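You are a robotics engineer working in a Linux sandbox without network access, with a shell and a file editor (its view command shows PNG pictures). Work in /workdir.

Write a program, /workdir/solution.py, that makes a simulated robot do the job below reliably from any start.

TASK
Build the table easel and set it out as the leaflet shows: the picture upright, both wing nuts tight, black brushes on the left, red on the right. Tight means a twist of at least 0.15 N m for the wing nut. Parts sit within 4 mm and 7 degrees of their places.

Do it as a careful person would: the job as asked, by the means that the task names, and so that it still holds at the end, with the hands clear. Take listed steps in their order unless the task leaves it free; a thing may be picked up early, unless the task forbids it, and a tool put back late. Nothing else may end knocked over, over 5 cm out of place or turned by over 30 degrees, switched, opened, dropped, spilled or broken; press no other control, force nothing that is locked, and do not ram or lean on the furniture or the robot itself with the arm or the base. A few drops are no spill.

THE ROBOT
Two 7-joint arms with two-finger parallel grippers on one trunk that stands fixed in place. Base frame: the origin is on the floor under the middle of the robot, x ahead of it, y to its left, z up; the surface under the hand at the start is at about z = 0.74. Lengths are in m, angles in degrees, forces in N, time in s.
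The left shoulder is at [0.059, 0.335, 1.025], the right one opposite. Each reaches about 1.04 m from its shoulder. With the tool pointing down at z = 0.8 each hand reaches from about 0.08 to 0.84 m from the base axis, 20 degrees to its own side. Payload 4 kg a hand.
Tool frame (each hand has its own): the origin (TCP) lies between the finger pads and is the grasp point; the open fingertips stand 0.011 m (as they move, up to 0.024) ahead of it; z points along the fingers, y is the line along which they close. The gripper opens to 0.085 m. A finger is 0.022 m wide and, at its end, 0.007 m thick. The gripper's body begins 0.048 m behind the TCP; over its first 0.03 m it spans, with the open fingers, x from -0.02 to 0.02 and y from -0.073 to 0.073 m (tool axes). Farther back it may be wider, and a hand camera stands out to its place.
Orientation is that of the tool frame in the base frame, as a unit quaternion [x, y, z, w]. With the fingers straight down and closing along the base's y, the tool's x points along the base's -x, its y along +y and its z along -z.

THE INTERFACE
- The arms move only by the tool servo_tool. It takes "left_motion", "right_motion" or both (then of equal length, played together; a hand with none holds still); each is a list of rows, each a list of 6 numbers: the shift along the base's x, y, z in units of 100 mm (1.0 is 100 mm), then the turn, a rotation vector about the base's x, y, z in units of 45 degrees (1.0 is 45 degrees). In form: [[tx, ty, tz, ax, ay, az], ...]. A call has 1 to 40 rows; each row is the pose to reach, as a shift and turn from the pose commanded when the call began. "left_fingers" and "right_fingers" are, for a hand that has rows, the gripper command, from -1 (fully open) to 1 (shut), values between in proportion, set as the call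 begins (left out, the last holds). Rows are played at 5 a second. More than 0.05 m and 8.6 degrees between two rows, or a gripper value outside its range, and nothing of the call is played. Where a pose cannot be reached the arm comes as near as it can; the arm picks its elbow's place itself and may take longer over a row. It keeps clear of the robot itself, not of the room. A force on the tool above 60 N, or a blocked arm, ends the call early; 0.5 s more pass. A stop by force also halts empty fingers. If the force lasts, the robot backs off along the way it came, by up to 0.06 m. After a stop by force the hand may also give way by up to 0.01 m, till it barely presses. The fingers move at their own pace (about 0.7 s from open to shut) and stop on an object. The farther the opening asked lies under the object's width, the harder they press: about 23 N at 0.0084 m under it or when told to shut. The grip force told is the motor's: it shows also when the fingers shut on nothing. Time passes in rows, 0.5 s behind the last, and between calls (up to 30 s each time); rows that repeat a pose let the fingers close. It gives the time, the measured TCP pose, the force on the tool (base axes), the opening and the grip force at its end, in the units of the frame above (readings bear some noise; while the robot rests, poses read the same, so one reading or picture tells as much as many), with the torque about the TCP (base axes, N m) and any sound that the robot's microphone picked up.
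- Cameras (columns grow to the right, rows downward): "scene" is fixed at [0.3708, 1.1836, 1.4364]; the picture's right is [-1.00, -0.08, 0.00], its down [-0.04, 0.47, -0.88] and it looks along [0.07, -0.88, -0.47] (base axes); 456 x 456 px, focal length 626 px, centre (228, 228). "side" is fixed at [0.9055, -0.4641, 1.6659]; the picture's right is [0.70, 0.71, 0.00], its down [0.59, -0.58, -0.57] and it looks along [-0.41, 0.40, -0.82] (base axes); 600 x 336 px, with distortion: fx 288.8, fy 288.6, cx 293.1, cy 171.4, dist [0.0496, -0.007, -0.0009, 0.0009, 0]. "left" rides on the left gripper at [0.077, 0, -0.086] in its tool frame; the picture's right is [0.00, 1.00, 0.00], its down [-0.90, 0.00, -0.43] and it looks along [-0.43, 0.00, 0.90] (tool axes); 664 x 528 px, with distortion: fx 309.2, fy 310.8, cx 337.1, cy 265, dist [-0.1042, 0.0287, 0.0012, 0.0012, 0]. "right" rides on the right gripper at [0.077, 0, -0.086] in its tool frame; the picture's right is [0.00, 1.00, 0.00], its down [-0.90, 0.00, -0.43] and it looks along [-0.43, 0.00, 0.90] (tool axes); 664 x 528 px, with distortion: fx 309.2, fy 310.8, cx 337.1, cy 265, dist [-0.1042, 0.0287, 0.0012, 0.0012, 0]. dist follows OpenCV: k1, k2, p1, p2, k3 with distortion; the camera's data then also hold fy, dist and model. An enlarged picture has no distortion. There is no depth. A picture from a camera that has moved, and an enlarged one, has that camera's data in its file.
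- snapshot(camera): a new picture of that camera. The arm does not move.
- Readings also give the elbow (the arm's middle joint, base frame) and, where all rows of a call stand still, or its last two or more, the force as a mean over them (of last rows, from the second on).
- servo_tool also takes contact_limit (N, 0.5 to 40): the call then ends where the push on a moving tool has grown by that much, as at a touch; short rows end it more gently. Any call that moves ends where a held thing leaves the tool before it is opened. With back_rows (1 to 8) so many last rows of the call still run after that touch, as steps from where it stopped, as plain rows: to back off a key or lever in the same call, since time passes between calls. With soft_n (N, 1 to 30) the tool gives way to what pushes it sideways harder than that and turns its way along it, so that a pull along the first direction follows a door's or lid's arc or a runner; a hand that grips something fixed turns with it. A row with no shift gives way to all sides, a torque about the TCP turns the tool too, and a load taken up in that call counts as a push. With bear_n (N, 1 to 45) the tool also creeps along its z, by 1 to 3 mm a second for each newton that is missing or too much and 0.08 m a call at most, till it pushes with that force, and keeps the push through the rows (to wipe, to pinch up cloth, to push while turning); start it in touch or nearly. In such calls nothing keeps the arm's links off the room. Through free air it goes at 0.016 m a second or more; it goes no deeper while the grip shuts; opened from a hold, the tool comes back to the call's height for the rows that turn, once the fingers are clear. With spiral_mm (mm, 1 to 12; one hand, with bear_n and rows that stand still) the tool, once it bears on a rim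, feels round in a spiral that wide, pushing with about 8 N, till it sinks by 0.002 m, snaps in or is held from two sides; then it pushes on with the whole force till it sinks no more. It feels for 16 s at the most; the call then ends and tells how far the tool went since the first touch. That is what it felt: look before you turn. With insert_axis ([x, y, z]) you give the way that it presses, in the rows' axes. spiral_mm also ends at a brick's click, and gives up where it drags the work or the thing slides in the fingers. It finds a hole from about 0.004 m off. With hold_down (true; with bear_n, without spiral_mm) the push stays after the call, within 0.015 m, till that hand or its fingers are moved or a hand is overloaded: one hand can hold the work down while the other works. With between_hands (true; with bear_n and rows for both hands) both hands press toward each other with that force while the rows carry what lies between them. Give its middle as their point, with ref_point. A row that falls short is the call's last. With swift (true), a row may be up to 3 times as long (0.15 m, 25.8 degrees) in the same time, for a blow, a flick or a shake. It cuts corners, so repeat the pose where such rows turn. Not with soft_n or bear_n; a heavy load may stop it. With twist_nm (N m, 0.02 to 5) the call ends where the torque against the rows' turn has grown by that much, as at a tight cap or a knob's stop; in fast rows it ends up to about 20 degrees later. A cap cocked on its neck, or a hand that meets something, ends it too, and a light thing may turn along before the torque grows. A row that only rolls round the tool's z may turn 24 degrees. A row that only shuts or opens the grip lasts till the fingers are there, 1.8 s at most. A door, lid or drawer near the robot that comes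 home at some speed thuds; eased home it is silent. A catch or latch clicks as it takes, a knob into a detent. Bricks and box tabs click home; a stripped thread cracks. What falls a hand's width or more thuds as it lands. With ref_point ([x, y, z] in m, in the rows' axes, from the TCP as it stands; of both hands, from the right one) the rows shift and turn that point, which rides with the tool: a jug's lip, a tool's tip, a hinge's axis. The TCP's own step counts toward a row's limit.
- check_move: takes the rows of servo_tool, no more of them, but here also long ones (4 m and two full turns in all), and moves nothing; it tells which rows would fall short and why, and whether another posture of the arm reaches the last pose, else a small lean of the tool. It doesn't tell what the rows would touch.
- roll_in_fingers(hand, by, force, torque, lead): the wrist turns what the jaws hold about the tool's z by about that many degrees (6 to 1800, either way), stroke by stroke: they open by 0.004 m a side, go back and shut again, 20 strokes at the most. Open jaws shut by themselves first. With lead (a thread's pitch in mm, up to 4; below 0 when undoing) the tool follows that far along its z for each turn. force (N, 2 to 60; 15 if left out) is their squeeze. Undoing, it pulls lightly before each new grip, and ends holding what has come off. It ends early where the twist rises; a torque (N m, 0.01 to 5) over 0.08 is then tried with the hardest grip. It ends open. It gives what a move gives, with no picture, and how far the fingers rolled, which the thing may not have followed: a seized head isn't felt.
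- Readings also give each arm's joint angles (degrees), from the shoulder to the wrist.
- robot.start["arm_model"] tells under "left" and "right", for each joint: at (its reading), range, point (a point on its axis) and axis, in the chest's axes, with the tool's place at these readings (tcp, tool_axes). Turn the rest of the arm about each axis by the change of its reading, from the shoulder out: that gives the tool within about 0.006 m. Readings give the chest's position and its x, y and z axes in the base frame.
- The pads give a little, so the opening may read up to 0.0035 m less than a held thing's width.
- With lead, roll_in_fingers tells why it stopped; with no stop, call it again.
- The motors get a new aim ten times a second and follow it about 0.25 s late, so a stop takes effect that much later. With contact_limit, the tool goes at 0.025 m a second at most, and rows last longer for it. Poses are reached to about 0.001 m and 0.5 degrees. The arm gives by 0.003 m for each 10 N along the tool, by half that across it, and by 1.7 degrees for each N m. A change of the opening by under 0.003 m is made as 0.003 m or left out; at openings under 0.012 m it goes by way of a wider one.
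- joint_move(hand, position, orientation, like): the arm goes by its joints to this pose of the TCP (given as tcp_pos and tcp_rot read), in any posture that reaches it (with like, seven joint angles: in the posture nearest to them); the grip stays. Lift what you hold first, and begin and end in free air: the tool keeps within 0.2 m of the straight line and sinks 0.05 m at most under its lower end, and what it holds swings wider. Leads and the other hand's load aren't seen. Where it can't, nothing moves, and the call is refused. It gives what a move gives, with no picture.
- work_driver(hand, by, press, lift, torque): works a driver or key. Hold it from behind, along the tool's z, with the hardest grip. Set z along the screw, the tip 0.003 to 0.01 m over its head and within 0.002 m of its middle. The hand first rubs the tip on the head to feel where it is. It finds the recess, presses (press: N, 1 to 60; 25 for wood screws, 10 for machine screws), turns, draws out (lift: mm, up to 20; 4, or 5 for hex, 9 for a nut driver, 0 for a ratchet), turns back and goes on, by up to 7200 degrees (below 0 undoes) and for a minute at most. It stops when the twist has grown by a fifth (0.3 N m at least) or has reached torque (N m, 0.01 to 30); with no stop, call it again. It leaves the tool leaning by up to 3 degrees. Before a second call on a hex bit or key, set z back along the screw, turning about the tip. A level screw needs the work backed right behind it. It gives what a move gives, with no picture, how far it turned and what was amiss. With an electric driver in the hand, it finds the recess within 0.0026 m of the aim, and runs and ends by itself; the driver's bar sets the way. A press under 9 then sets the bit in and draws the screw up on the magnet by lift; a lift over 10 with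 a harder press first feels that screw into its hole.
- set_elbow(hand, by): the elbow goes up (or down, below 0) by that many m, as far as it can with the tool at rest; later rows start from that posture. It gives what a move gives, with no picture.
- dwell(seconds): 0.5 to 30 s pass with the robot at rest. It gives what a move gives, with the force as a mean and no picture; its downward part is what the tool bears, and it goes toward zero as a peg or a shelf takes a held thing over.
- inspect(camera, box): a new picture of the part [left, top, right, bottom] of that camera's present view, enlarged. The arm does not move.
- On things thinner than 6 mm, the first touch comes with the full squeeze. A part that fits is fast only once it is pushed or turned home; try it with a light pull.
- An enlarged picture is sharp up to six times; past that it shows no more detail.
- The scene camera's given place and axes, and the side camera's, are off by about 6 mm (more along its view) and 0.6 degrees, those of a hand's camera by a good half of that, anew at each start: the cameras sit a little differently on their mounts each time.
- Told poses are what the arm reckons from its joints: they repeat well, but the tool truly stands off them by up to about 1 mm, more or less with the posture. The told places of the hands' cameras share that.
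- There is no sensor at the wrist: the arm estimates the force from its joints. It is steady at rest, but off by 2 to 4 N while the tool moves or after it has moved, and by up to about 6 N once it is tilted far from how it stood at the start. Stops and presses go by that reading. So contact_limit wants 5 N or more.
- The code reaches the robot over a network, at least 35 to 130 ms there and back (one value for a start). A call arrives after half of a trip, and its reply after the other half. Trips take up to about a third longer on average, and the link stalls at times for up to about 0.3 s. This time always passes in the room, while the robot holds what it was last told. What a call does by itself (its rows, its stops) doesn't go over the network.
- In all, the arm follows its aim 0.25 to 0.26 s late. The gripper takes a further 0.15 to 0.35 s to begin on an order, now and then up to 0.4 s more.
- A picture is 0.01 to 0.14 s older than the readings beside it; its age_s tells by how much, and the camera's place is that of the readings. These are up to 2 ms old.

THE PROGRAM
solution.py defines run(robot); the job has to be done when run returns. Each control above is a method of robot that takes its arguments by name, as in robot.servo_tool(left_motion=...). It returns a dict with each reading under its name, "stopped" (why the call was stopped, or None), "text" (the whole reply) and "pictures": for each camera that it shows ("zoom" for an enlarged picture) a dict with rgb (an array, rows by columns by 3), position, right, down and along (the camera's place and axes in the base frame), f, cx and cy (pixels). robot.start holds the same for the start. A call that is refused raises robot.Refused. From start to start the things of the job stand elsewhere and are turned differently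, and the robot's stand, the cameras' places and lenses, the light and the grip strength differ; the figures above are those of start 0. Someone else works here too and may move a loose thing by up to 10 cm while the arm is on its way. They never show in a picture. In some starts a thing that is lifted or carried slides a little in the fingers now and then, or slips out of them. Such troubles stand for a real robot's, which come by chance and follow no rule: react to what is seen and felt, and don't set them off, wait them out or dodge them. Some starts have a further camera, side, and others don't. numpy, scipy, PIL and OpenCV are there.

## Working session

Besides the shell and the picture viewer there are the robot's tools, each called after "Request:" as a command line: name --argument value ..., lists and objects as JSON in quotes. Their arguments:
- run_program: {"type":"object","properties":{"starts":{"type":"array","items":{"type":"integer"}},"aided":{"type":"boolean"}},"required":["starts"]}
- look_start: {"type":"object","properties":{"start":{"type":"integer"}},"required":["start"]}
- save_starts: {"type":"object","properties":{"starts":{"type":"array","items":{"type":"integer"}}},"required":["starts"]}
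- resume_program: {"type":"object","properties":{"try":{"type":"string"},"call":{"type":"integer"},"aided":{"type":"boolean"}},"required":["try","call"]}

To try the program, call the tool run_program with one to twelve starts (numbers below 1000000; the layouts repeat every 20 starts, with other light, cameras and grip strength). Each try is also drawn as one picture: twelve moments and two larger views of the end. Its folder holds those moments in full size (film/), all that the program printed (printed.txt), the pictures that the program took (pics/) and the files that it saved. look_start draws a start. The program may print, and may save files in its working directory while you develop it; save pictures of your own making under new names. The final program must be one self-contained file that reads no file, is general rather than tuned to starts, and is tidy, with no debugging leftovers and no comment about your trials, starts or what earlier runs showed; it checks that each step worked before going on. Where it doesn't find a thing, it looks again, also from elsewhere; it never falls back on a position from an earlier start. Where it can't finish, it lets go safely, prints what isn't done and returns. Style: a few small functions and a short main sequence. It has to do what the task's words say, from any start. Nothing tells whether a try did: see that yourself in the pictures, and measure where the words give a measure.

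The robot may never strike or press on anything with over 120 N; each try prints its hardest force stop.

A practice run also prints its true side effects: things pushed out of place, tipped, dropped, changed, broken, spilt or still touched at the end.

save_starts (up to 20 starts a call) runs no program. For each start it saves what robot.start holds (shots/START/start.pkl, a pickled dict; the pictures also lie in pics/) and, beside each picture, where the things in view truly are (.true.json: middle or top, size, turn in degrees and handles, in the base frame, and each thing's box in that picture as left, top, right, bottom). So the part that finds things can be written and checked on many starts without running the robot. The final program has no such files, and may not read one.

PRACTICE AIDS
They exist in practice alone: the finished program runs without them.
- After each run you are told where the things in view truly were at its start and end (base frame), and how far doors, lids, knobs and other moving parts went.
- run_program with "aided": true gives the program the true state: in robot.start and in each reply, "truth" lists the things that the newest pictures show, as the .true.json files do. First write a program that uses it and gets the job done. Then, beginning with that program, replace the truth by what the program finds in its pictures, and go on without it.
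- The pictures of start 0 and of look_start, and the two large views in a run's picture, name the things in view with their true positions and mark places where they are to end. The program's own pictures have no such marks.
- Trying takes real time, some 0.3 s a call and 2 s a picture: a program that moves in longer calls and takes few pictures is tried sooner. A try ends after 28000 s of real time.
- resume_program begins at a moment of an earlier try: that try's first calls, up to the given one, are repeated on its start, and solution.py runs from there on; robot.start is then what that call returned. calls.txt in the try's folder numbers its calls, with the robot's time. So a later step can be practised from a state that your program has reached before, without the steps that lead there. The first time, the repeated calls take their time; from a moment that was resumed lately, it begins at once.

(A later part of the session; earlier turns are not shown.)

```bash
cd /workdir; cat dev/f_survey.py dev/g_grips.py
```

```text
# ----------------------------------------------------------------------------------------------
# Finding things
# ----------------------------------------------------------------------------------------------
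SURE = 0.64         # the least support with which a part counts as seen
CELL = 0.002
CELLS = np.stack(np.meshgrid(np.arange(0.1, 1.05, CELL), np.arange(-0.8, 0.8, CELL), [0.0], indexing='ij'), -1)[:, :, 0]


def top_view(view, height):
    """The view's colours at the cells of a level plane, the table's grey as 1, and which cells it shows."""
    points = CELLS + height * Z
    pixels = view.project(points)
    colours = view.sample(view.rgb, pixels).astype(np.float32) + 4
    shown = view.inside(pixels) & ~hidden_cells(view, height, view.screens)
    return colours / view.grey, shown


def hidden_cells(view, height, boxes):
    """The cells of a level plane that the boxes hide from the view."""
    eye, mask = place_of(view.pose), np.zeros(CELLS.shape[:2], np.uint8)
    for corners in corners_of(boxes).reshape(-1, 8, 3):
        if height < corners[:, 2].max() and corners[:, 2].min() < eye[2]:
            cast = eye + (corners - eye) * (eye[2] - height) / np.clip(eye[2] - corners[:, 2:], 0.005, eye[2] - height)
            cv2.fillConvexPoly(mask, cv2.convexHull(np.round((cast - CELLS[0, 0])[:, 1::-1] / CELL).astype(np.int32)), 1)
    return mask > 0


def is_wood(colours):
    return colours[..., 0] > 1.28 * colours[..., 2]


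def is_felt(colours):
    return (colours[..., 1] > 1.05 * colours[..., 0]) & (colours[..., 1] > 0.95 * colours[..., 2]) & (colours[..., 0] < 0.6)


def vote(views, height, test):
    """For each cell, the share of the views that show it which find the test true."""
    tops = [top_view(view, height) for view in views]
    return sum(shown & test(colours) for colours, shown in tops) / np.maximum(1, sum(shown for _, shown in tops))


def rectangles(votes, size, band, yaws, count):
    """Where rectangles lie that have the votes in a band inside their outline and none outside, the best first."""
    offsets = np.stack(np.meshgrid(*[np.arange(-110, 111) * CELL] * 2, [0.0], indexing='ij'), -1)[:, :, 0]
    scores = []
    for yaw in yaws:
        over = (np.abs(carry(rz(-yaw), offsets))[..., :2] - np.array(size) / 2).max(axis=2)
        inner, border = (over < 0) & (over > -band), (over >= 0) & (over < 0.014)
        kernel = inner / inner.sum() - border / border.sum()
        scores.append(cv2.filter2D(np.float32(votes), -1, kernel, borderType=cv2.BORDER_CONSTANT))
    best, turns, found = np.max(scores, axis=0), np.argmax(scores, axis=0), []
    while len(found) < count and best.max() > 0.02:
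        cell = np.unravel_index(best.argmax(), best.shape)
        found.append(shift(*CELLS[cell] + TABLE * Z) @ rz(yaws[turns[cell]]))
        trace('  rectangle', found[-1], best.max())
        best[np.linalg.norm(CELLS - CELLS[cell], axis=2) < max(0.025, 0.4 * max(size))] = 0
    return found


def locate(views, shape, guess, reach, turning, screens=NO_BOXES):
    """A shape that lies flat within reach mm and turning degrees of the guess: its pose and the views' support."""
    step = max(1.0, reach / 8)
    pose, _ = search(views, shape, guess, grid((reach, step), (reach, step), None, None, None, (turning, step * 0.6)), step, screens)
    return refine(views, shape, pose, (step * 2, step * 2, 0.3, 0.05, 0.05, step), (step + 1, 2, 1, 0.7), screens)


def find_base(bench, views):
    """The base is the wooden rectangle that has its edges."""
    guesses = rectangles(vote(views, 0.76, is_wood), (0.2, 0.3), 0.1, range(-40, 41, 2), 3)
    changes = grid((21, 3), (21, 3), None, None, None, (4, 2))
    fits = [search([view], SHAPES['base'], guess, changes, 3) for guess in guesses for view in views]
    if not fits:
        raise Trouble('the base was not found')
    trace('bases', np.array([fit[1] for fit in fits]))
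    bench.parts.append(Part('base', max(fits, key=lambda fit: fit[1])[0]))


def calibrate(hand):
    """Finds how the hand's camera sits on its mount, from its fingers and from views of the base all round."""
    base, views, places = hand.bench.base, [], []
    first, way = hand.yaw, np.sign(hand.joints[6])
    for yaw, distance, leans in ((140, 0.32, (10, 25, -5)), (80, 0.26, (30, 15, 0)), (20, 0.3, (15, 30, 0))):
        views.append(hand.go_and_look(carry(base.pose, (0, 0, 0.03)), distance, first + way * (yaw + np.array([0, 25])), leans))
        pose, _ = search(views[-1:], base.shape, base.pose, grid((22, 2), (22, 2), (8, 8), None, None, (3, 1.5)), 2)
        places.append(place_of(refine(views[-1:], base.shape, pose, (4, 4, 8, 0.3, 0.3, 2), (4, 3, 2, 1))[0]))
    terms = np.concatenate([np.c_[np.eye(3)[:, :2], -view.pose[:3, :3]] for view in views])
    solution = np.linalg.lstsq(terms, np.concatenate(places - base.pose[2, 3] * Z), rcond=None)[0]
    hand.mount[:3] += solution[2:] / MM
    guess = shift(*solution[:2], base.pose[2, 3]) @ rz(yaw_of(pose))
    base.pose, support = refine(views, base.shape, guess, (3, 3, 0.3, 0.02, 0.02, 2), (3, 2, 1.5, 1, 0.7),
                                fingers=pad_shape(hand.opening))
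    trace('calibrate', hand.side, hand.mount, base.pose, support)
    if support < 0.5:
        raise Trouble('the base does not look as it should')
    return views


def find_tray(bench, hand, kind, middle, views):
    """The tray on that hand's side of the base, and the parts packed in it."""
    beside = (CELLS[..., 1] - bench.base.pose[1, 3]) * SIDES[hand.side] > 0.2
    for guess in rectangles(vote(views, 0.748, is_felt) * beside, (0.26, 0.22), 0.02, range(-40, 41, 2), 2):
        view = hand.go_and_look(place_of(guess), 0.42)
        pose, _ = search([view], SHAPES[kind], guess @ at(-middle), grid((78, 3), (15, 3), None, None, None, (4, 2)), 2.5)
        packed = np.concatenate([pose @ place @ SHAPES[name].boxes for name, place in PACKED[kind]])
        pose, support = locate([view], SHAPES[kind], pose, 6, 2, packed)
        trace(kind, pose, support)
        if support > 0.5:
            bench.parts += [Part(kind, pose)] + [Part(name, pose @ place) for name, place in PACKED[kind]]
            return view
    raise Trouble(f'the {kind} was not found')


def points_of(scans):
    """The points that the scans show on and above the table."""
    points = np.concatenate([stereo(views[0], other) for views in scans for other in views[1:]])
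    return points[((points[:, :3] > (0.14, -0.8, TABLE - 0.012)) & (points[:, :3] < (1.05, 0.8, 1.05))).all(axis=1)]


def chroma_match(kind, colours):
    """From 0 to 1, how well each colour suits the kind of part."""
    if kind not in CHROMAS:
        return np.ones(len(colours))
    return np.exp(-0.5 * ((-np.diff(np.log(colours)) - CHROMAS[kind]) ** 2).sum(axis=1) / 0.13 ** 2)


def leads(bench, kind, points, near, count):
    """Places where points of the part's colour make a patch of about its size, with nothing tall on it."""
    def tally(weights):
        cells = [np.append(values, values[-1] + CELL) - CELL / 2 for values in (CELLS[:, 0, 0], CELLS[0, :, 1])]
        return np.histogram2d(points[:, 0], points[:, 1], cells, weights=weights)[0]
    low = points[:, 2] < TABLE + 0.075
    weights = low * np.clip(bench.distances(points) / 0.012 - 0.25, 0, 1) ** 2 * (0.06 + chroma_match(kind, points[:, 3:]))
    votes = np.minimum(cv2.GaussianBlur(tally(weights), (0, 0), 1.5), 1)
    votes /= 1 + 3 * cv2.blur(tally(~low * 1.0), (35, 35)) + (np.linalg.norm((CELLS - near)[..., :2], axis=2) / 0.5) ** 2
    width, length = FOOTPRINTS[kind]
    return rectangles(votes, np.array([width + 8, length + 8]) * MM, 0.02, range(0, 180, 6 if length > 100 else 45), count)


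def bedded(bench, frame, length):
    """The frame raised and sloped so that a thing of that length along its y lies on whatever is there."""
    steps = np.linspace(-0.5, 0.5, 30) * length * MM
    heights = bench.floor(carry(frame, np.outer(steps, Y))) - frame[2, 3]
    slopes = (heights[15:, None] - heights[:15]) / (steps[15:, None] - steps[:15])
    middles = heights[:15] - slopes * steps[:15]
    return frame @ shift(z=middles.max()) @ rx(np.degrees(np.arctan(slopes.flat[middles.argmax()])))


def recognise(bench, kind, lead, views):
    """The pose in which the part, lying in any way about the lead, suits the views best, and their support."""
    shape, screens, length = SHAPES[kind], bench.screens(), FOOTPRINTS[kind][1]
    if length > 100:
        frames = [bedded(bench, lead, length) @ rz(yaw) for yaw in (0, 180)]
        changes, blur = grid((14, 2), (34, 2), None, None, None, (8, 2)), 2.0
    else:
        floors = np.unique(np.round(bench.floor(around(lead, 0.012)), 3))
        frames = [moved(lead, (floor - TABLE) * Z) @ rz(yaw) for floor in floors for yaw in range(0, 360, 15)]
        changes, blur = grid((13.5, 1.5), (13.5, 1.5)), 1.3
    guesses = [(*search(views[:1], shape, frame @ rest, inv(rest) @ changes @ rest, blur, screens), index)
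               for index, rest in enumerate(RESTS[kind]) for frame in frames]
    guesses = [guess for index in range(len(RESTS[kind]))
               for guess in sorted(guesses, key=lambda guess: -guess[1] * (guess[2] == index))[:3]]
    spread = np.repeat((3, min(10, 400 / length)), 3)
    fits = [refine(views, shape, guess[0], spread, (4, 3, 2, 1.5, 1, 0.7), screens) for guess in guesses]
    pose, support = max(fits, key=lambda fit: fit[1])
    pixels = [view.project(carry(pose, view.contour(shape, pose, screens)[0])) for view in views]
    colour = max(chroma_match(kind, (view.sample(view.rgb, 0.85 * some + 0.15 * some.mean(axis=0)) + 4.0) / view.grey).mean()
                 for view, some in zip(views, pixels)) if min(map(len, pixels)) else 0
    trace('recognise', kind, lead, pose, support, colour, np.array([fit[1] for fit in fits]))
    return pose, support * (colour > 0.08)


def nearest_hand(bench, place):
    hand = bench.hands['left' if place[1] > 0 else 'right']
    hand.other.park()
    hand.fingers(FULL_OPENING)
    return hand


def examine(bench, kind, lead):
    """Looks closely at a lead from two sides. Gives the pose of the part if it lies there."""
    hand, radius = nearest_hand(bench, place_of(lead)), FOOTPRINTS[kind][1] * MM / 2 + 0.02
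    views = [hand.go_and_look(place_of(lead), 0.27 + radius / 2, points=around(lead, radius))]
    views.append(hand.go_and_look(place_of(lead), 0.27 + radius / 2, points=around(lead, radius), unlike=views[0]))
    pose, support = recognise(bench, kind, lead, views)
    return pose if support > SURE else None


def find(bench, kind, near, points=None):
    """Finds a part that the bench does not know of: among the points, else in new scans ever farther from near."""
    places = [np.array([x, y, TABLE]) for x in (0.35, 0.55, 0.75) for y in (-0.5, -0.2, 0.1, 0.4)]
    places = [near] + sorted(places, key=lambda place: np.linalg.norm(place - near))
    seen = []
    for place in [None] * (points is not None) + places:
        try:
            if place is not None:
                hand = nearest_hand(bench, place)
                hand.go_and_look(place, 0.4)
                points = points_of([hand.scan()])
            for lead in leads(bench, kind, points, near, 4):
                if sum(apart(lead, other)[0] < 0.015 for other in seen) < 2:
                    seen.append(lead)
                    pose = examine(bench, kind, lead)
                    if pose is not None:
                        return pose
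        except Trouble as trouble:
            trace('find', trouble)
    raise Trouble(f'the {kind} was not found')


def survey(bench, aside):
    """Finds all the parts, and whatever else stands about, with the hands that far out to the sides."""
    scans, bench.parts = [], []
    for side, hand in bench.hands.items():
        hand.other.park()
        hand.mount[:] = 0
        for ahead, tilt in ((0.35, 0), (0.57, 12)):
            hand.travel_to_easiest([shift(ahead, aside * SIDES[side], 1.15) @ pointing(yaw, tilt) for yaw in (0, -15, 15)])
            scans.append(hand.scan())
    bench.note(points_of(scans))
    views = [views[0] for views in scans]
    find_base(bench, views)
    for side, kind, middle in (('left', 'wood tray', -35), ('right', 'small tray', -23)):
        bench.hands[side].other.park()
        views += calibrate(bench.hands[side])
        views.append(find_tray(bench, bench.hands[side], kind, middle, views))
        check_packed(bench, kind, views[-1])
    bench.note(points_of(scans))


def find_kit(bench):
    """Surveys the table, and again from other places if that fails."""
    for aside in (0.24, 0.14, 0.34):
        try:
            return survey(bench, aside)
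        except Trouble as trouble:
            trace('SURVEY', trouble)
            failure = trouble
    raise failure


def check_packed(bench, kind, view):
    """Keeps those of a tray's parts that the view shows in their places."""
    for part in bench.parts[-len(PACKED[kind]):]:
        pose, support = refine([view], part.shape, part.pose, (2, 2, 0.4, 0.4, 0.4, 1.5), screens=bench.screens(part))
        trace('packed', part.kind, inv(part.pose) @ pose, support)
        if part.kind == 'brush':
            colour = np.median(view.sample(view.rgb, view.project(carry(part.pose, np.outer(np.arange(50, 105, 5) * MM, Z)))), axis=0)
            part.colour = 'red' if colour[0] > 1.4 * colour[1] + 10 else 'black'
            trace(part.colour, colour)
        if support < 0.4:
            bench.parts.remove(part)


# ----------------------------------------------------------------------------------------------
# Choosing grips
# ----------------------------------------------------------------------------------------------
READY = 0.06        # how far the fingers stand back from a part before they take it


class Grip:
    """The tool's pose in a part's frame. The pads lie about the frame's origin and reach under mm below it."""

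    def __init__(self, frame, tilt, width, under, cost=0.0, play=14, grounded=False, blind=False):
        sine, cosine = np.sin(np.radians(max(abs(tilt), 0.01))), np.cos(np.radians(tilt))
        behind = under * sine / cosine
        ahead = min(under * cosine / sine, 22 / cosine - behind)
        way = 1 if tilt >= 0 else -1
        corner = frame @ at(way * (behind - ahead) / 2, 0, -under)
        self.pose = corner @ pointing(0, tilt) @ at(-11 * way, 0, -finger_tip(width * MM))
        self.width, self.open, self.cost = width * MM, (width + play) * MM, cost
        self.grounded = grounded        # whether the fingertips go down to the floor
        self.blind = blind              # whether the part will turn as the fingers shut


class Goal:
    """Where a part is to be put. It hovers before the mouth, goes in along the way by depth, and is let go drop short."""

    def __init__(self, pose, way=-Z, depth=0.0, drop=0.0, hover=0.02, cost=0.0, turned=None, twist=0):
        self.pose, self.way, self.depth, self.drop, self.hover = pose, way, depth, drop, hover
< truncated lines 282-310 >
...                   0.5 + abs(tilt) / 100 - under / 30 + (tilt < 0), play)
                    for side in (-1, 1) for tilt in (38, 48, 58, -55, -62) for under in unders]


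def slat_pinches(width, thickness):
    return [((0, y, thickness / 2), axis, size) for y in (0, -35, 35) for axis, size in ((X, width), (Z, thickness))]


ROUND = range(-180, 180, 30)
SPINS = [rz(angle) for angle in ROUND]
HANDLING = {
    'upright': Handling([Grip(at(z=height) @ rz(yaw), tilt, 18, 14, abs(tilt - 50) / 40 + height / 200 + abs(yaw) / 200, 20)
                         for height in (125, 145, 170) for tilt in (25, 34, 42, 50, 58) for yaw in (0, -90, 90)],
                        [((0, 0, z), axis, 18) for z in (100, 125, 150, 175) for axis in (X, Y)], 60, (0, 0, -30)),
    'peg': Handling([Grip(at(-18) @ rx(roll), tilt, 14, 8, abs(tilt - 40) / 60 + abs(roll) / 40, 10)
                     for tilt in (15, 24, 33, 42) for roll in (0, -20, 20)],
                    [((x, 0, 0), Y, 14) for x in (-16, -8)], 25, (26, 0, 0), [rx(angle) for angle in range(-60, 61, 15)],
                    peek=24),
    'ledge': Handling(slat_grips(48, 9, (7.5,), 82, middle=False, play=6), slat_pinches(48, 16), 40, (0, 0, -148),
                      hover=34, front=0.7),
    'picture': Handling([Grip(at(0, y, 95) @ rz(yaw), tilt, 12, 10, abs(tilt) / 60 + abs(y) / 60, 12)
                         for yaw in (-90, 90) for tilt in (0, -15, 15, -28, 28) for y in (0, -22, 22)],
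                        [((0, y, z), X, 12) for y, z in ((0, 93), (0, 12), (-62, 60), (62, 60))],
                        45, (0, 0, -12), [at(-6) @ ry(-lean) @ at(6) for lean in (1, 5, 9)], front=1.3),
    'clamp bar': Handling(slat_grips(48, 7, (5.5, 11), 70), slat_pinches(48, 14), 35, (0, 0, -27), hover=41, front=1),
    'head rail': Handling(slat_grips(24, 5, (3.5, 9), 62), slat_pinches(24, 10), 30, (0, 0, -21), front=0.5),
    'washer': Handling([Grip(at(z=1) @ rz(yaw), tilt, 18, 3.5, abs(tilt + 25) / 40, 10)
                        for yaw in ROUND for tilt in (0, -20, 20, -35)],
                       [((0, 0, 1), spin[:3, 0], 18) for spin in SPINS[:6]], 25, (0, 0, -11), SPINS, drop=5, peek=24),
    'nut': Handling([Grip(at(z=7) @ rz(yaw), tilt, 14, 4.5, abs(tilt + 15) / 30, 10)
                     for yaw in (-90, 90) for tilt in (0, -10, -20, -28, -38, -48)],
                    [((0, 0, 15), Y, 32)], 25, (0, 0, -9), [rz(angle) for angle in range(0, 360, 20)],
                    drop=5, peek=24, twist=90),
    'palette': Handling([Grip(at(z=9) @ rz(yaw), tilt, 46, 6, abs(tilt) / 60, 10)
                         for yaw in (-90, 90) for tilt in (0, -15, 15, -30, 30)],
                        slat_pinches(46, 16), 30, (0, 0, -6), [rz(0), rz(180)]),
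    'pot': Handling([Grip(at(z=30) @ rz(yaw), tilt, 44, 14, abs(tilt) / 80)
                     for yaw in ROUND for tilt in (0, -13, 13, -28, 28, -45, 45)],
                    [((0, 0, 26), axis, 44) for axis in (X, Y)], 50, (0, 0, -10), SPINS),
    'brush': Handling([Grip(at(z=95) @ rz(yaw), tilt, 10.4, 12, abs(tilt - 50) / 40)
                       for yaw in ROUND for tilt in (34, 42, 50, 58)],
                      [((0, 0, z), X, 10.4) for z in (55, 75, 95, 120)], 65, (0, 0, -35), SPINS),
}


def pinches_of(part):
    """Where the part may be pinched as it lies: middle, axis, width in mm and cost. A nut may be grabbed any way."""
    pinches = [(carry(part.pose, np.array(point) * MM), part.pose[:3, :3] @ axis, width, 0)
               for point, axis, width in HANDLING[part.kind].pinches]
    if part.kind != 'nut':
        return [pinch for pinch in pinches if abs(pinch[1][2]) < 0.5 or part.kind == 'picture']
    (middle, axis, width, _), points = pinches[0], carry(part.pose, part.shape.edges[:, 0])
    pinches = [(middle - abs(axis[2]) * width * MM / 2 * Z, unit(axis * (1, 1, 0)), width, 0)] * bool(abs(axis[2]) < 0.5)
    for frame in map(rz, range(0, 180, 20)):
        spans = carry(inv(frame), points)
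        middle = (spans.min(axis=0) + spans.max(axis=0)) / 2
        pinches += [(carry(frame, middle + aside * MM * X), frame[:3, 1], np.ptp(spans[:, 1]) / MM, 4 + abs(aside) / 7)
                    for aside in (0, -7, 7)]
    return pinches


def pinch_grips(bench, part):
    """Grips from above for the part's pinches, as deep as the floor allows."""
    grips = []
    for middle, axis, width, cost in pinches_of(part):
        frame = shift(*middle)
        frame[:3, 1:3] = np.c_[axis, unit(Z - axis[2] * axis)]
        frame[:3, 0] = np.cross(frame[:3, 1], frame[:3, 2])
        height = (middle[2] - bench.floor(middle[None], part)[0]) / MM - 0.5 - abs(axis[2]) * (width / 2 + 12.5)
        tilts = (0, 20) if cost else (0, 15, 30) if part.kind == 'nut' else (0, 15, 30, 45, 58)
        grips += [Grip(inv(part.pose) @ frame @ rz(yaw), tilt, width, under, cost + 2.5 + (tilt / max(tilts)) ** 2 - under / 15,
                       6 if cost else 10, grounded=under == height, blind=cost > 0)
                  for yaw in (0, 180) for tilt in {*tilts, *np.negative(tilts)}
                  for under in min(12, height) - np.array([0, 2, 4.5]) if under == height or under > 2.5]
    return grips


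def crowding(poses, opening, obstacles):
    """A cost for how near to things the gripper comes on its way through the poses."""
    gripper, poses = gripper_boxes(round(opening, 3)), np.array(path_through(poses, 0.025))[:, None]
    tips = clearance((poses @ gripper[TIPS]).reshape(-1, 4, 4), obstacles, 0.004)
    body = clearance((poses @ np.delete(gripper, TIPS, axis=0)).reshape(-1, 4, 4), obstacles, 0.015) if tips > 0.3 * MM else 0
    return np.inf if body < 2 * MM else (0.004 - tips) * 100 + (0.015 - body) * 80


def taking(part, grip):
    """The tool's poses before a part, on it, and with the part lifted."""
    taken = part.pose @ grip.pose
    return [taken @ shift(z=-READY), taken, moved(taken, HANDLING[part.kind].lift * Z)]


def placing(goal, grip):
    """The tool's poses with a part before its goal, in it, and after it has been let go."""
    placed = [goal.short(goal.drop) @ rz(-angle) @ grip.pose for angle in range(0, goal.twist + 1, 30)]
    return [goal.short(goal.depth + goal.hover) @ grip.pose, *placed, placed[-1] @ shift(z=-0.04)]


def ways_to_take(bench, part):
    """The grips that there is room for, each with its cost."""
    things, found = bench.things(part), []
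    for grip in HANDLING[part.kind].grips * bool(part.pose[2, 2] > 0.9) + pinch_grips(bench, part):
        poses = taking(part, grip)
        if clearance(grip.pose @ gripper_boxes(round(grip.width, 3))[10:], part.shape.boxes) > 2 * MM:
            cost = grip.cost + crowding(poses[1:], grip.width, things)
            cost += np.isfinite(cost) and crowding(poses[:2], grip.open, things)
            found.append((cost + 1.5 * sum(apart(grip.pose, other)[1] < 10 for other in part.failed), grip))
    return [(cost, grip) for cost, grip in found if np.isfinite(cost)]


def seat_goals(part, seat):
    """A function that gives the part's goals in its seat for a grip."""
    how = HANDLING[part.kind]
    goals = [how.goal(seat, turned) for turned in how.turns]
    for goal in goals:
        goal.cost = apart(goal.pose, part.pose)[1] / 150
    by_barrel = lambda grip: abs(grip.pose[0, 1]) > 0.95 and grip.pose[2, 2] < -0.6 and grip.width < 16 * MM
    return lambda grip: goals if part.kind != 'nut' or by_barrel(grip) else []


def ways_to_hold(hand, busy, tries):
    """How the hand can take an upright by its screw, clear of the other's poses: cost, upright and grip, the best first."""
    others, options = np.concatenate([pose @ gripper_boxes(0.025) for pose in busy]), []
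    for upright in hand.bench.all('upright'):
        things = hand.bench.things(upright)
        for yaw, tilt in itertools.product(ROUND, (-55, -40, -25, -8, 8, 25, 40, 55)):
            grip = at(z=205) @ rz(yaw) @ pointing(0, tilt) @ at(-8 * np.sign(tilt), 0, -finger_tip(0.006))
            poses = [upright.pose @ at(z=55) @ grip, upright.pose @ grip]
            gap = hand.chain.may_reach(poses) and min(clearance(pose @ gripper_boxes(0.024), others, 0.05) for pose in poses)
            if gap > 0.02:
                options.append((crowding(poses, 0.024, things) + (0.05 - gap) * 40 + abs(tilt) / 30, upright, grip, poses))
    options = [(cost + hand.chain.effort(poses, hand.joints), upright, grip)
               for cost, upright, grip, poses in sorted(options, key=lambda option: option[0])[:tries]]
    return sorted([option for option in options if np.isfinite(option[0])], key=lambda option: option[0])


def plan_seat(bench, part, seat, holder=None):
    """Like plan, for putting the part in the seat. A peg has to leave the other hand room to hold the easel."""
    def holding(hand, grip, goal):
        ways = ways_to_hold(hand.other, placing(goal, grip), 12)
        return ways[0][0] / 2 + 1 / len(ways) if ways else np.inf
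    return plan(bench, part, seat_goals(part, seat), holder, holding if part.kind == 'peg' else None)


def free_spots(bench, part):
    """Level places on the base, the trays or the table between them, with room for the part at some turn."""
    lying = np.concatenate([corners_of(other.boxes[:1]) for other in bench.parts if other.kind in (*PACKED, 'base')])
    low, high = lying.min(axis=0) + 0.04, lying.max(axis=0) + (0.1, -0.04, 0)
    width, length = np.array(FOOTPRINTS[part.kind]) * MM / 2 + 0.008
    width += 0.012 * (length > 0.04)
    patch = np.array([(x, y, 0) for x in np.linspace(-width, width, 5) for y in np.linspace(-length, length, 5 + int(length / 0.004))])
    frames = [shift(x, y, TABLE) @ rz(yaw) for x in np.arange(low[0], high[0], 0.015) for y in np.arange(low[1], high[1], 0.015)
              for yaw in ((0,) if length < 0.04 else (0, 90))]
    floors = bench.floor(np.concatenate([carry(frame, patch) for frame in frames]), part).reshape(len(frames), -1)
    spots = [moved(frame, (floor[0] - TABLE) * Z) for frame, floor in zip(frames, floors)
             if np.ptp(floor) < 2 * MM and floor[0] < TABLE + 0.02]
    room, things = shift(z=0.054) @ np.diag([width, length, 0.05, 1]), bench.things(part)
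    places = np.array([place_of(spot) for spot in spots]).reshape(-1, 3)
    costs = np.linalg.norm(places - (0.46, (part.middle[1] + bench.base.pose[1, 3]) / 2, TABLE), axis=1)
    costs += 5 * np.maximum(0, 0.11 - distance_to(things, places + 0.13 * Z))
    found = []
    for spot in (spots[index] for index in np.argsort(costs)):
        if len(found) < 14 and all(apart(spot, other)[0] > 0.075 for other in found) and clearance((spot @ room)[None], things) > 0:
            found.append(spot)
    return found


def rest_goals(bench, part):
    """A function that gives the goals for setting the part down with a grip, best in a way better than it lies now."""
    spots, rests = free_spots(bench, part), RESTS[part.kind]
    likeness = [rest[2, :3] @ part.pose[2, :3] for rest in rests]
    same, now = np.argmax(np.minimum(likeness, 0.7)), np.argmax(likeness)
    yaws = range(0, 360, 30 if FOOTPRINTS[part.kind][1] < 64 else 180)

    def goals(grip, ranks=None):
        found = []
        for rank, rest in enumerate(rests[:ranks]):
            down = (rest @ grip.pose)[:3, 2]
            tilt = np.degrees(np.arccos(np.clip(-down[2], -1, 1)))
            lean = np.clip(tilt - 40, 0, LEANS.get(part.kind, 0))
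            pose = turn(unit(np.cross(down, -Z)) * lean) @ rest
            lowest = [corners_of(boxes)[:, 2].min() for boxes in (
                pose @ part.shape.boxes, pose @ grip.pose @ gripper_boxes(round(grip.open, 3))[TIPS])]
            rise = max(lean / 25 * MM - lowest[0], 0.002 - lowest[1]) if lean else max(0, 0.0005 - lowest[1])
            if tilt - lean < 68 and rise + lowest[0] < 0.013 and (rank == now or not grip.blind):
                cost = rank + 4 * (rank >= same) + (tilt - lean) / 60 + (rise + lowest[0]) * 100
                found += [Goal(spot @ rz(yaw) @ shift(z=rise) @ pose, cost=cost + 0.1 * index, turned=spot @ rz(yaw) @ rest)
                          for index, spot in enumerate(spots) for yaw in yaws]
        return found
    return goals


def plan_rest(bench, part, seat, holder):
    """Like plan, for setting the part down so that it can go to the seat from there, at once or after one more move."""
    goals_for, known = rest_goals(bench, part), {}

    def outlook(hand, grip, goal):
        if goal.turned.tobytes() not in known:
            now, part.pose = part.pose, goal.turned
            cost = plan_seat(bench, part, seat)[0]
            if not np.isfinite(cost) and goal.turned[2, :3] @ RESTS[part.kind][0][2, :3] < 0.9:
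                cost = 3 + plan(bench, part, lambda grip: goals_for(grip, 1))[0]
            known[goal.turned.tobytes()], part.pose = np.clip(cost / 2 - 3, 0, 7), now
        return known[goal.turned.tobytes()]
    return plan(bench, part, goals_for, holder, outlook)


def plan(bench, part, goals_for, holder=None, outlook=None):
    """The best hand, grip and goal for moving the part, after their cost. The holder, if any, keeps its grip."""
    things, options = bench.things(part), []
    for hand in bench.hands.values():
        hand.chain.avoid, hand.chain.tops = hand.other.chain.column, bench.tops(part)
    for cost, grip in [(0, holder.grip)] if holder else ways_to_take(bench, part):
        for hand in [holder] if holder else bench.hands.values():
            across = max(0, (bench.base.pose[1, 3] - part.pose[1, 3]) * SIDES[hand.side]) * 6
            if holder or hand.chain.may_reach(taking(part, grip)):
                options += [(cost + goal.cost + across, hand, grip, goal) for goal in goals_for(grip)]
    to_take = functools.cache(lambda hand, grip: hand.chain.effort(taking(part, grip), hand.joints))
    best, tries = (np.inf, None, None, None), 0
    for cost, hand, grip, goal in sorted(options, key=lambda option: option[0]):
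        if cost >= best[0] - 0.2 or tries > (25 if best[0] - cost < 2 else 100):
            break
        last = placing(goal, grip)
        if hand.chain.may_reach(last) and (holder or cost + to_take(hand, grip) < best[0]):
            cost += crowding(last, grip.width + 8 * MM, things)
            if cost < best[0] - 0.2:
                effort = hand.chain.effort(([] if holder else taking(part, grip)) + last, hand.joints)
                if not holder and effort > to_take(hand, grip) + 3:
                    effort = min(effort, to_take(hand, grip) + hand.chain.effort(last, hand.joints) + 1.5)
                cost += effort
                cost += outlook(hand, grip, goal) if outlook and cost < best[0] else 0
                best, tries = min(best, (cost, hand, grip, goal), key=lambda option: option[0]), tries + 1
    trace('plan' if 'outlook' not in (sys._getframe(1).f_code.co_name, sys._getframe(2).f_code.co_name) else '    later', part.kind, best[0], tries, *((best[1].side, best[2].pose, best[3].turned) if best[1] else ()))
    return best
```

```bash
cd /workdir; sed -n 20,62p dev/g_grips.py; cat dev/h_seeing.py dev/i_handling.py
```

```text
        self.grounded = grounded        # whether the fingertips go down to the floor
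        self.blind = blind              # whether the part will turn as the fingers shut


class Goal:
    """Where a part is to be put. It hovers before the mouth, goes in along the way by depth, and is let go drop short."""

    def __init__(self, pose, way=-Z, depth=0.0, drop=0.0, hover=0.02, cost=0.0, turned=None, twist=0):
        self.pose, self.way, self.depth, self.drop, self.hover = pose, way, depth, drop, hover
        self.cost, self.turned, self.twist = cost, turned, twist

    def short(self, distance):
        return moved(self.pose, -distance * self.way)


class Handling:
    """How a kind of part is handled, in mm and in its own frame.

    grips serve while it stands upright, pinches (point, axis and width) however it lies. It is lifted by lift
    and taken home by step. turns are the poses, from its seat, in which it may be put in, and it is aimed that far
    to the front where the seat has its play there. The hand steps aside by peek for a second view of the seat."""

    def __init__(self, grips, pinches, lift, step, turns=(np.eye(4),), drop=0, hover=12, front=0.0, peek=45, twist=0):
        self.grips, self.pinches, self.turns, self.front, self.twist = grips, pinches, turns, front, twist
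        self.lift, self.drop, self.hover, self.peek = lift * MM, drop * MM, hover * MM, peek * MM
        self.way, self.depth = unit(step), np.linalg.norm(step) * MM

    def goal(self, seat, turned):
        pose = seat @ at(-self.front) @ turned
        return Goal(pose, pose[:3, :3] @ self.way, self.depth, self.drop, self.hover, turned=turned, twist=self.twist)


def slat_grips(width, height, unders, end, middle=True, play=10):
    """Across a slat, at its middle or, leaning outward, at either end."""
    grips = [Grip(at(z=height) @ rz(yaw), tilt, width, under, abs(tilt) / 60 - under / 30, play)
             for yaw in (-90, 90) for tilt in (0, -20, 20, -35, 35) for under in unders if middle]
    return grips + [Grip(at(0, side * end, height) @ rz(-90 * side * np.sign(tilt)), tilt, width, under,
                         0.5 + abs(tilt) / 100 - under / 30 + (tilt < 0), play)
                    for side in (-1, 1) for tilt in (38, 48, 58, -55, -62) for under in unders]


def slat_pinches(width, thickness):
    return [((0, y, thickness / 2), axis, size) for y in (0, -35, 35) for axis, size in ((X, width), (Z, thickness))]


# ----------------------------------------------------------------------------------------------
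# Keeping track of the parts by eye
# ----------------------------------------------------------------------------------------------
def shape_of(parts, frame, radius=np.inf):
    """The parts as one shape about the frame, with their edges near it."""
    shape = Shape()
    for part in parts:
        shape.include(part.shape, inv(frame) @ part.pose)
    return shape.within(radius)


def see_group(bench, views, parts, frame, spread, changes=None, radius=np.inf):
    """Corrects the poses of parts that are one body, from their edges near the frame. Gives the views' support."""
    shape, screens = shape_of(parts, frame, radius), bench.screens(*parts)
    if changes is None:
        pose, support = refine(views, shape, frame, spread, screens=screens)
    else:
        pose, support = relocate(views, shape, frame, spread, changes, screens)
    trace('  group', parts[0].kind, len(parts), radius, inv(frame) @ pose, support)
    for part in parts if support > 0.3 else ():
        part.pose = pose @ inv(frame) @ part.pose
    return support


def see_lying(bench, part, view):
    """Corrects the pose of a part that lies about where it was last seen. Gives the view's support."""
    turning = min(15, 600 / FOOTPRINTS[part.kind][1])
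    return see_group(bench, [view], [part], shift(*part.middle), (2, 2, 1, 0.4, 0.4, turning / 2),
                     grid((7, 1), (7, 1), None, None, None, (turning, turning / 3)))


def see_held(hand):
    """Looks at the load and corrects how it sits in the fingers. Tells whether it has slid."""
    corners = corners_of(hand.load.boxes)
    view = hand.look(np.r_[corners, corners - 0.02 * Z, around(hand.felt, 0.015)])
    pads, screens = hand.felt @ at(z=12), hand.bench.screens()
    shape, spread = Shape().include(hand.load.shape, at(z=-12) @ hand.taken), (1.2, 0.3, 1.2, 0.3, 1, 0.3)
    down = -pads[2, :3] * (1, 0, 1)
    slides = np.array([at(*down * way) @ ry(angle) for way in range(-8, 36) for angle in range(-12, 13, 2)])
    pose, support = relocate([view], shape, pads, spread, slides, screens)
    if support < 0.65:
        pose, support = relocate([view], shape, pose, spread, grid((14, 2), None, (14, 2), None, (45, 2.5)), screens)
    trace('held', hand.load.kind, inv(pads) @ pose, support)
    hand.hold = inv(hand.felt) @ pose @ at(z=-12) @ hand.taken
    hand.load.pose = hand.felt @ hand.hold
    distance, angle = apart(pads, pose)
    if distance > 4 * MM or angle > 4:
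        trace('SLID')
        hand.taken = hand.hold
    return hand.taken is hand.hold


def see_easel(bench, *views):
    """Corrects the pose of the base and of the uprights, which lean in their sockets. Gives the views' support."""
    base = bench.base
    level = shift(*base.pose[:2, 3], (base.pose[2, 3] + TABLE) / 2) @ rz(yaw_of(base.pose)) @ inv(base.pose)
    for part in bench.built:
        part.pose = level @ part.pose
    support = see_group(bench, views, bench.built, base.pose, (2, 2, 1, 0.4, 0.4, 0.7))
    for reach, enough in ((6, 0.7), (24, 0.45)):
        if support < enough:
            support = see_group(bench, views, bench.built, base.pose, (2, 2, 1, 0.4, 0.4, 0.7),
                                grid((reach, reach / 8), (reach, reach / 8), None, None, None, (reach / 3, reach / 12)))
    rack = [part for part in bench.built[1:] if support > 0.3 and (part.kind == 'upright' or is_on_uprights(part.seat))]
    if any(part.kind == 'head rail' for part in rack):
        see_group(bench, views, rack, base.pose @ FOOT, (0.4, 0.4, 0.3, 0.4, 0.6, 0.6),
                  grid(None, None, None, (1.2, 0.3), (1.8, 0.3), (2, 1)))
        return support
    rests = [inv(seat_of(bench, part.seat)) @ part.pose for part in rack[2:]]
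    for part in rack[:2]:
        socket = base.pose @ part.seat
        lean = turn(np.degrees(np.cross(Z, carry(inv(socket) @ part.pose, 0.2 * Z) / 0.2)))
        guess = socket @ lean @ rz(yaw_of(inv(socket) @ part.pose))
        part.pose, seen = relocate(views, part.shape, guess, (0.4, 0.4, 0.3, 0.6, 0.6, 0.5),
                                   grid(None, None, None, (1.8, 0.3), (1.8, 0.3)), bench.screens(part))
        trace('  upright', inv(socket) @ part.pose, seen)
    for part, rest in zip(rack[2:], rests):
        part.pose = seat_of(bench, part.seat) @ rest
    return support


def upright_at(bench, seat):
    return min(bench.all('upright'), key=lambda part: abs(part.seat[1, 3] - seat[1, 3]))


def see_stud(bench, view, seat):
    """Corrects the pose of the upright under the seat from the tip of its screw, which has play in the head rail."""
    upright = upright_at(bench, seat)
    shape, tip = stud_shape(24), upright.pose @ STUD
    guess = search([view], shape, tip, grid((3, 0.25), (3, 0.25)), 0.3)[0]
    pose, support = refine([view], shape, guess, (1, 1, 0.1, 0, 0, 0), (0.6, 0.4, 0.3))
    trace('  stud', inv(tip) @ pose, support)
    if support > 0.5:
        upright.pose = pose @ inv(STUD)


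def is_on_uprights(seat):
    local = carry(inv(FOOT), place_of(seat))
    return abs(local[0]) < 0.02 and local[2] > 0.03


def seat_of(bench, seat):
    """Where a seat of the base's frame is now. Those on the uprights lean with the nearest one, or with both."""
    uprights = [part for part in bench.all('upright') if part.seat is not None and part.seat[1, 3] * seat[1, 3] > -1e-4]
    if not is_on_uprights(seat):
        return bench.base.pose @ seat
    tops = [carry(part.pose, 0.2 * Z) for part in sorted(uprights, key=lambda part: part.seat[1, 3])]
    up = unit(sum(part.pose[:3, 2] for part in uprights))
    ahead = unit(np.cross(tops[1] - tops[0] if len(tops) == 2 else bench.base.pose[:3, 1], up))
    rack = shift(*np.mean([place_of(part.pose) for part in uprights], axis=0))
    rack[:3, :3] = np.c_[ahead, np.cross(up, ahead), up]
    return rack @ shift(y=-np.mean([part.seat[1, 3] for part in uprights])) @ inv(FOOT) @ seat


def view_of(bench, part, unlike=None):
    """A close view of where the part is thought to be."""
    hand, corners = nearest_hand(bench, part.middle), corners_of(part.boxes)
    return hand.go_and_look(part.middle, 0.27 + np.ptp(corners, axis=0).max() / 2, unlike=unlike,
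                            points=np.r_[corners, around(shift(*part.middle), 0.07)])


def is_near(pose, other):
    distance, angle = apart(pose, other)
    return distance < 3.2 * MM and angle < 4


def plainly_sits(bench, part, view):
    """Tells whether one view leaves no doubt that the part is in its seat."""
    see_easel(bench, view)
    pose, support = refine([view], part.shape, part.pose, np.full(6, 1.5), screens=bench.screens(part))
    trace('seated', part.kind, inv(part.pose) @ pose, support)
    return support > 0.78 and is_near(pose, part.pose)


def is_at_seat(bench, part):
    """Looks from two sides whether the part is at its seat. One that stands askew and can be lifted counts as loose again."""
    views = [view_of(bench, part)]
    views.append(view_of(bench, part, views[0]))
    see_easel(bench, *views)
    changes = {'nut': grid(None, None, (4, 2), None, None, (90, 7.5)), 'picture': grid((4, 2), (12, 2))}
    pose, support = relocate(views, part.shape, part.pose, np.full(6, 1.5),
                             changes.get(part.kind, grid((10, 2), (10, 2), (6, 3))), bench.screens(part))
    trace('seated2', part.kind, inv(part.pose) @ pose, support)
    if support > SURE and part.kind in ('picture', 'palette', 'pot') and not is_near(pose, part.pose):
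        part.pose, part.lay, part.seat = pose, pose, None
    elif support > SURE and part.kind == 'nut':
        part.pose = pose
    return support > SURE


def find_easel(hand):
    """Looks at the whole easel, and searches for it if it has been moved."""
    bench, base = hand.bench, hand.bench.base
    view = hand.go_and_look(carry(base.pose, (0, 0, 0.05)), 0.42)
    if see_easel(bench, view) < 0.5:
        guess = search([view], base.shape, base.pose, grid((110, 4), (110, 4), None, None, None, (30, 3)), 4)[0]
        change = locate([view], base.shape, guess, 6, 3)[0] @ inv(base.pose)
        for part in bench.built:
            part.pose = change @ part.pose
        if see_easel(bench, view) < 0.4:
            raise Trouble('the easel is not to be seen')


# ----------------------------------------------------------------------------------------------
# Taking a part and putting it in its seat
# ----------------------------------------------------------------------------------------------
PECKS = 1.3 * np.array([(0, 0), (1, 0), (-1, 0), (0, 0), (0, 1), (0, -1), (2, 0), (-2, 0), (1, 1), (0, 0), (-1, -1), (1, -1),
                        (-1, 1), (0, 2), (0, -2), (0, 0), (3, 0), (-3, 0)])     # in mm: along the line of sight, and across it


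def touch_floor(hand, pose):
    """Lowers the fingertips till the floor holds them back. Gives the pose at the height where it does."""
    for depth in (4, 5.5, 7, 8.5):
        hand.go(moved(pose, -depth * MM * Z), step=1.5 * MM)
        if hand.felt[2, 3] - hand.pose[2, 3] > 1.6 * MM:
            break
    trace('floor', depth, (place_of(hand.felt) - place_of(pose)) * 1000, hand.force)
    return moved(pose, (hand.felt[2, 3] - pose[2, 3]) * Z)


def take(hand, part, grip, then):
    """Takes the part with that grip and lifts it, if it can in a posture that serves for the poses in then too."""
    hand.other.park()
    hand.fingers(grip.open)
    ready, *later = taking(part, grip)
    hand.mind_surroundings()
    alone, both = (hand.chain.effort([ready, *later, *more], hand.joints) for more in ([], then))
    hand.travel(ready, later + then * bool(both < alone + 3))
    if see_lying(hand.bench, part, hand.look(np.r_[corners_of(part.boxes), around(shift(*part.middle), 0.02)])) < SURE - 0.04:
        raise Lost(part)
    part.lay = part.pose
    part.failed.append(grip.pose)
    ready, taken, lifted = taking(part, grip)
    hand.aim(taken @ shift(z=-0.03))
    if hand.creep(taken @ at(z=-3 * grip.grounded), taken[:3, 2], 0.005, 8) > 2.5 * MM:
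        raise Trouble(f'the fingers met something on the way to the {part.kind}')
    if grip.grounded:
        taken = touch_floor(hand, taken)
        hand.go(taken)
    hand.fingers(0)
    trace('gripped', hand.opening * 1000, grip.width * 1000, hand.force)
    if not (3 * MM if grip.blind else grip.width - 3.5 * MM) < hand.opening < grip.width + 2.5 * MM:
        hand.fingers(max(grip.open, hand.opening + 0.006))
        raise Lost(part)
    off = inv(hand.felt) @ taken
    hand.pick_up(part, shift(*place_of(off) * (1, 0, 1)) @ ry(turn_of(off)[1]) @ inv(grip.pose))
    hand.go(lifted, step=0.008)
    height = corners_of(part.boxes)[:, 2].min()
    see_held(hand)
    part.failed.pop()
    if corners_of(part.boxes)[:, 2].min() < height - 5 * MM:
        hand.go(moved(lifted, (height - corners_of(part.boxes)[:, 2].min()) * Z), step=0.008)


def bring(hand, goal):
    """Takes the load toward its goal and stops in free air; by a new way if it has slid."""
    for _ in range(3):
        poses = placing(goal, hand.grip)
        hand.travel(poses[0], poses[1:], short=True)
        if not see_held(hand):
            return
    raise Trouble(f'the {hand.load.kind} keeps sliding')


def step_aside(hand, mouth, distance):
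    """Takes the load a step aside, to where the camera sees the most of what lies round the mouth of its seat."""
    gap, things, shape = hand.gap_finder(), hand.bench.screens(*hand.bench.built), shape_of(hand.bench.built, mouth, 2 * distance)
    carried = np.concatenate([gripper_boxes(round(hand.opening, 3))[:11], hand.hold @ hand.load.shape.boxes])
    least = min(gap(hand.pose) - MM, 0.008)

    def merit(pose):
        hand.lens.told = pose @ CAMERA
        seen = len(hand.lens.contour(shape, mouth, np.concatenate([things, pose @ carried]))[0])
        return seen / np.linalg.norm(place_of(hand.lens.told) - place_of(mouth)) ** 2

    steps = [moved(hand.pose, distance * rz(hand.yaw + angle)[:3, 0] + 0.012 * Z) for angle in range(0, 360, 45)]
    for pose in sorted(steps, key=merit, reverse=True):
        if all(gap(other) > least for other in line(hand.pose, pose, 0.008)) and hand.chain.track(hand.joints, [pose])[1][0] < np.inf:
            trace('aside', place_of(inv(hand.pose) @ pose) * 1000)
            return hand.go(pose, step=0.012)


def line_up(hand, seat, turned):
    """Finds the seat from where the load hovers and from a step aside, and brings the load up to it. Gives its goal."""
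    bench, how = hand.bench, HANDLING[hand.load.kind]
    goal = how.goal(seat_of(bench, seat), turned)
    hover, mouth = placing(goal, hand.grip)[0], goal.short(goal.depth)
    hand.go(hover, step=0.012)
    views = [hand.look_past_load()]
    step_aside(hand, mouth, how.peek)
    see_held(hand)
    views.append(hand.look_past_load(np.r_[corners_of(mouth @ hand.load.shape.boxes), around(mouth, 1.25 * how.peek)]))
    if see_easel(bench, *views) < 0.4:
        raise Trouble('the easel is not where it was')
    see_group(bench, views, bench.built, mouth, (0.5, 0.5, 0.5, 0.04, 0.04, 0.3), radius=0.085)
    if hand.load.kind in ON_STUD:
        see_stud(bench, views[1], seat)
    goal = how.goal(seat_of(bench, seat), turned)
    hand.go(placing(goal, hand.grip)[0], step=0.012)
    hand.go(goal.short(goal.depth + 6 * MM) @ inv(hand.hold), step=0.006)
    trace('lined', inv(mouth) @ goal.short(goal.depth))
    return goal


def way_left(hand, goal):
    return (place_of(goal.pose) - place_of(hand.load.pose)) @ goal.way


def feed(hand, goal, short, step, limit):
    """Moves the load toward its goal till that much is left or it is held up. Gives the way that is left."""
    left = short + hand.creep(goal.short(short) @ inv(hand.hold), goal.way, step, limit)
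    trace('feed', left * 1000, inv(goal.pose) @ hand.load.pose)
    return left


def feel_stud(hand, goal):
    """Touches the screw's tip with the rim of the load, and corrects the goal along the line of sight."""
    aside = copy.copy(goal)
    aside.pose = goal.pose @ at(y=4.7)
    hand.go(aside.short(goal.depth + 4 * MM) @ inv(hand.hold), step=0.002)
    higher = feed(hand, aside, goal.depth - 7 * MM, 0.7 * MM, 6) - goal.depth
    hand.go(aside.short(goal.depth + higher + 3 * MM) @ inv(hand.hold), step=0.002)
    sight = place_of(hand.felt @ CAMERA) - place_of(goal.short(goal.depth))
    trace('tip', higher * 1000)
    if higher > -5 * MM:
        goal.pose = moved(goal.pose, -sight * higher / (sight @ goal.way))


def shove(hand, pose, way, limit):
    """Pushes the tool along the way to the pose with up to limit N, making up for the arm's give. Then it eases off."""
    calm, trim = hand.force, np.zeros(3)
    give = hand.chain.give(hand.joints, way)
    for _ in range(40):
        error = place_of(pose) - place_of(hand.felt)
        left, push = error @ way, (calm - hand.force) @ way
        if left < 0.3 * MM or push > limit:
            break
        trim += 0.3 * (error - left * way)
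        ahead = (place_of(hand.pose) - place_of(pose)) @ way + min(left + 1.5 * MM, 3 * MM)
        if hand.go(moved(pose, ahead * way + trim + (give - (give @ way) * way) * (push + 2) * (push > 1.5)), step=2 * MM):
            raise Trouble('the push was stopped')
    trace('shove', left * 1000, push, (error - left * way) * 1000, calm - hand.force - push * way)
    hand.go(hand.felt, step=3 * MM)
    return left


def has_entered(hand, goal):
    """Tries the mouth of the seat with the load."""
    if hand.load.kind == 'peg':
        left = shove(hand, goal.short(13 * MM) @ inv(hand.hold), goal.way, 18)
        see_held(hand)
        return left < 3 * MM and way_left(hand, goal) < 18 * MM
    inside = max(goal.depth - 11 * MM, goal.drop)
    feed(hand, goal, inside, 0.7 * MM, 6)
    if hand.load.kind not in ON_STUD:
        see_held(hand)
    return way_left(hand, goal) < inside + 2.5 * MM and apart(goal.pose, hand.load.pose)[1] < 2.5


def enter(hand, seat, turned):
    """Gets the load into the mouth of its seat, pecking round where it should be if need be. Gives its goal."""
    for count, peck in enumerate(PECKS):
        if count % 3 == 0:
            seen = line_up(hand, seat, turned)
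            if hand.load.kind in ON_STUD:
                feel_stud(hand, seen)
            aside = unit(np.cross(seen.way, place_of(seen.short(seen.depth)) - place_of(hand.felt @ CAMERA)))
        goal = copy.copy(seen)
        goal.pose = moved(seen.pose, peck @ [np.cross(aside, seen.way), aside] * MM)
        hand.aim(goal.short(goal.depth + 3 * MM) @ inv(hand.hold))
        trace('peck', count)
        if has_entered(hand, goal):
            return goal
        hand.go(moved(hand.felt, (way_left(hand, goal) - goal.depth - 4 * MM) * goal.way), step=0.003)
    raise Trouble(f'the {hand.load.kind} did not enter its seat')


def slide_home(hand, goal):
    """Takes a load that has entered its seat the rest of the way, a piece at a time, and keeps it straight."""
    for _ in range(7):
        if way_left(hand, goal) < goal.drop + 7 * MM:
            return feed(hand, goal, goal.drop or -3 * MM, 0.7 * MM, 5)
        feed(hand, goal, max(way_left(hand, goal) - 0.045, goal.drop + 4 * MM), 3 * MM, 8)
        see_held(hand)
    raise Trouble(f'the {hand.load.kind} stuck on its way')


def press_peg_home(hand, peg, seat):
    """Pushes on the peg's head with the leading edge of the shut fingertips, till it meets the upright."""
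    home = seat_of(hand.bench, seat)
    way, slant = home[:3, 0], shift(*carry(home, -0.016 * X) - place_of(hand.pose)) @ hand.pose
    pushing = slant @ at(11, 0, -finger_tip(0) + 1)
    hand.go(moved(hand.pose, -0.02 * way), step=0.008)
    hand.go(moved(pushing, -0.027 * way), step=0.008)
    hand.fingers(0)
    for limit in (25, 38):
        beyond = 6 * MM - shove(hand, moved(pushing, 6 * MM * way), way, limit)
        if beyond > -0.5 * MM:
            break
    hand.go(moved(hand.pose, -0.008 * way))
    hand.fingers(0.03)
    if beyond > 5.5 * MM:
        raise Lost(peg)


def hold_upright(hand, busy):
    """Takes an upright by its screw and presses it down, so that the base cannot slide. Gives the upright."""
    hand.fingers(0.024)
    hand.mind_surroundings()
    for cost, upright, grip in ways_to_hold(hand, busy, 100)[:6]:
        route = hand.best_route(upright.pose @ at(z=55) @ grip, [upright.pose @ grip])
        if route:
            break
    else:
        trace('hold', hand.side, np.inf)
        raise Trouble('there is no room to hold the easel')
    trace('hold', hand.side, cost, upright.seat[1, 3], grip)
    hand.drive(*route)
    see_easel(hand.bench, hand.look())
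    hand.go(upright.pose @ at(z=30) @ grip, upright.pose @ at(z=4) @ grip, step=0.008)
    hand.fingers(0)
    hand.follow([hand.pose] * 8, bear_n=34, hold_down=True, insert_axis=(-upright.pose[:3, 2]).tolist())
    trace('holding', hand.opening * 1000, hand.force, inv(upright.pose) @ hand.felt @ inv(grip))
    return upright


def seat_peg(hand, seat, turned):
    """Sets the peg into its hole and presses it home, while the other hand holds the easel."""
    peg, helper = hand.load, hand.other
    upright = hold_upright(helper, placing(HANDLING['peg'].goal(seat_of(hand.bench, seat), turned), hand.grip))
    try:
        enter(hand, seat, turned)
        hand.let_go()
        press_peg_home(hand, peg, seat)
    finally:
        helper.go(helper.felt)
        helper.fingers(0.024)
        helper.go(moved(helper.pose, 0.055 * upright.pose[:3, 2]), step=0.01)


def put_in(hand, seat, turned):
    """Takes the load to its seat and leaves it there. If that does not work, it draws the load back."""
    bench, part, how = hand.bench, hand.load, HANDLING[hand.load.kind]
    hand.misses += 1
    bring(hand, how.goal(seat_of(bench, seat), turned))
    if see_easel(bench, hand.look_past_load()) < 0.4:
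        find_easel(hand)
        bring(hand, how.goal(seat_of(bench, seat), turned))
    goal = how.goal(seat_of(bench, seat), turned)
    hand.go(placing(goal, hand.grip)[0], step=0.015)
    checkpoint(hand.bench, 'hover ' + part.kind)
    try:
        if part.kind == 'nut':
            start_thread(hand, enter(hand, seat, turned))
        elif part.kind == 'peg':
            seat_peg(hand, seat, turned)
        else:
            slide_home(hand, enter(hand, seat, turned))
            hand.let_go()
    except Trouble:
        if hand.load:
            back = max(0, goal.depth + goal.hover - way_left(hand, goal))
            hand.go(moved(hand.felt, -back * goal.way), step=0.004, contact_limit=15)
        raise
    hand.back_off(0.04)
    part.seat = seat
    if part.kind != 'nut':
        part.pose = seat_of(bench, seat) @ (np.eye(4) if part.kind == 'picture' else turned)


def set_down(hand, goal):
    """Leaves the load at a free place."""
    part = hand.load
    bring(hand, goal)
    hand.go(placing(goal, hand.grip)[0], step=0.015)
    feed(hand, goal, 0, 2 * MM, 5)
    hand.let_go()
    hand.back_off(0.04)
    part.pose = part.lay = goal.pose if goal.turned is None else goal.turned
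    part.failed = []
```

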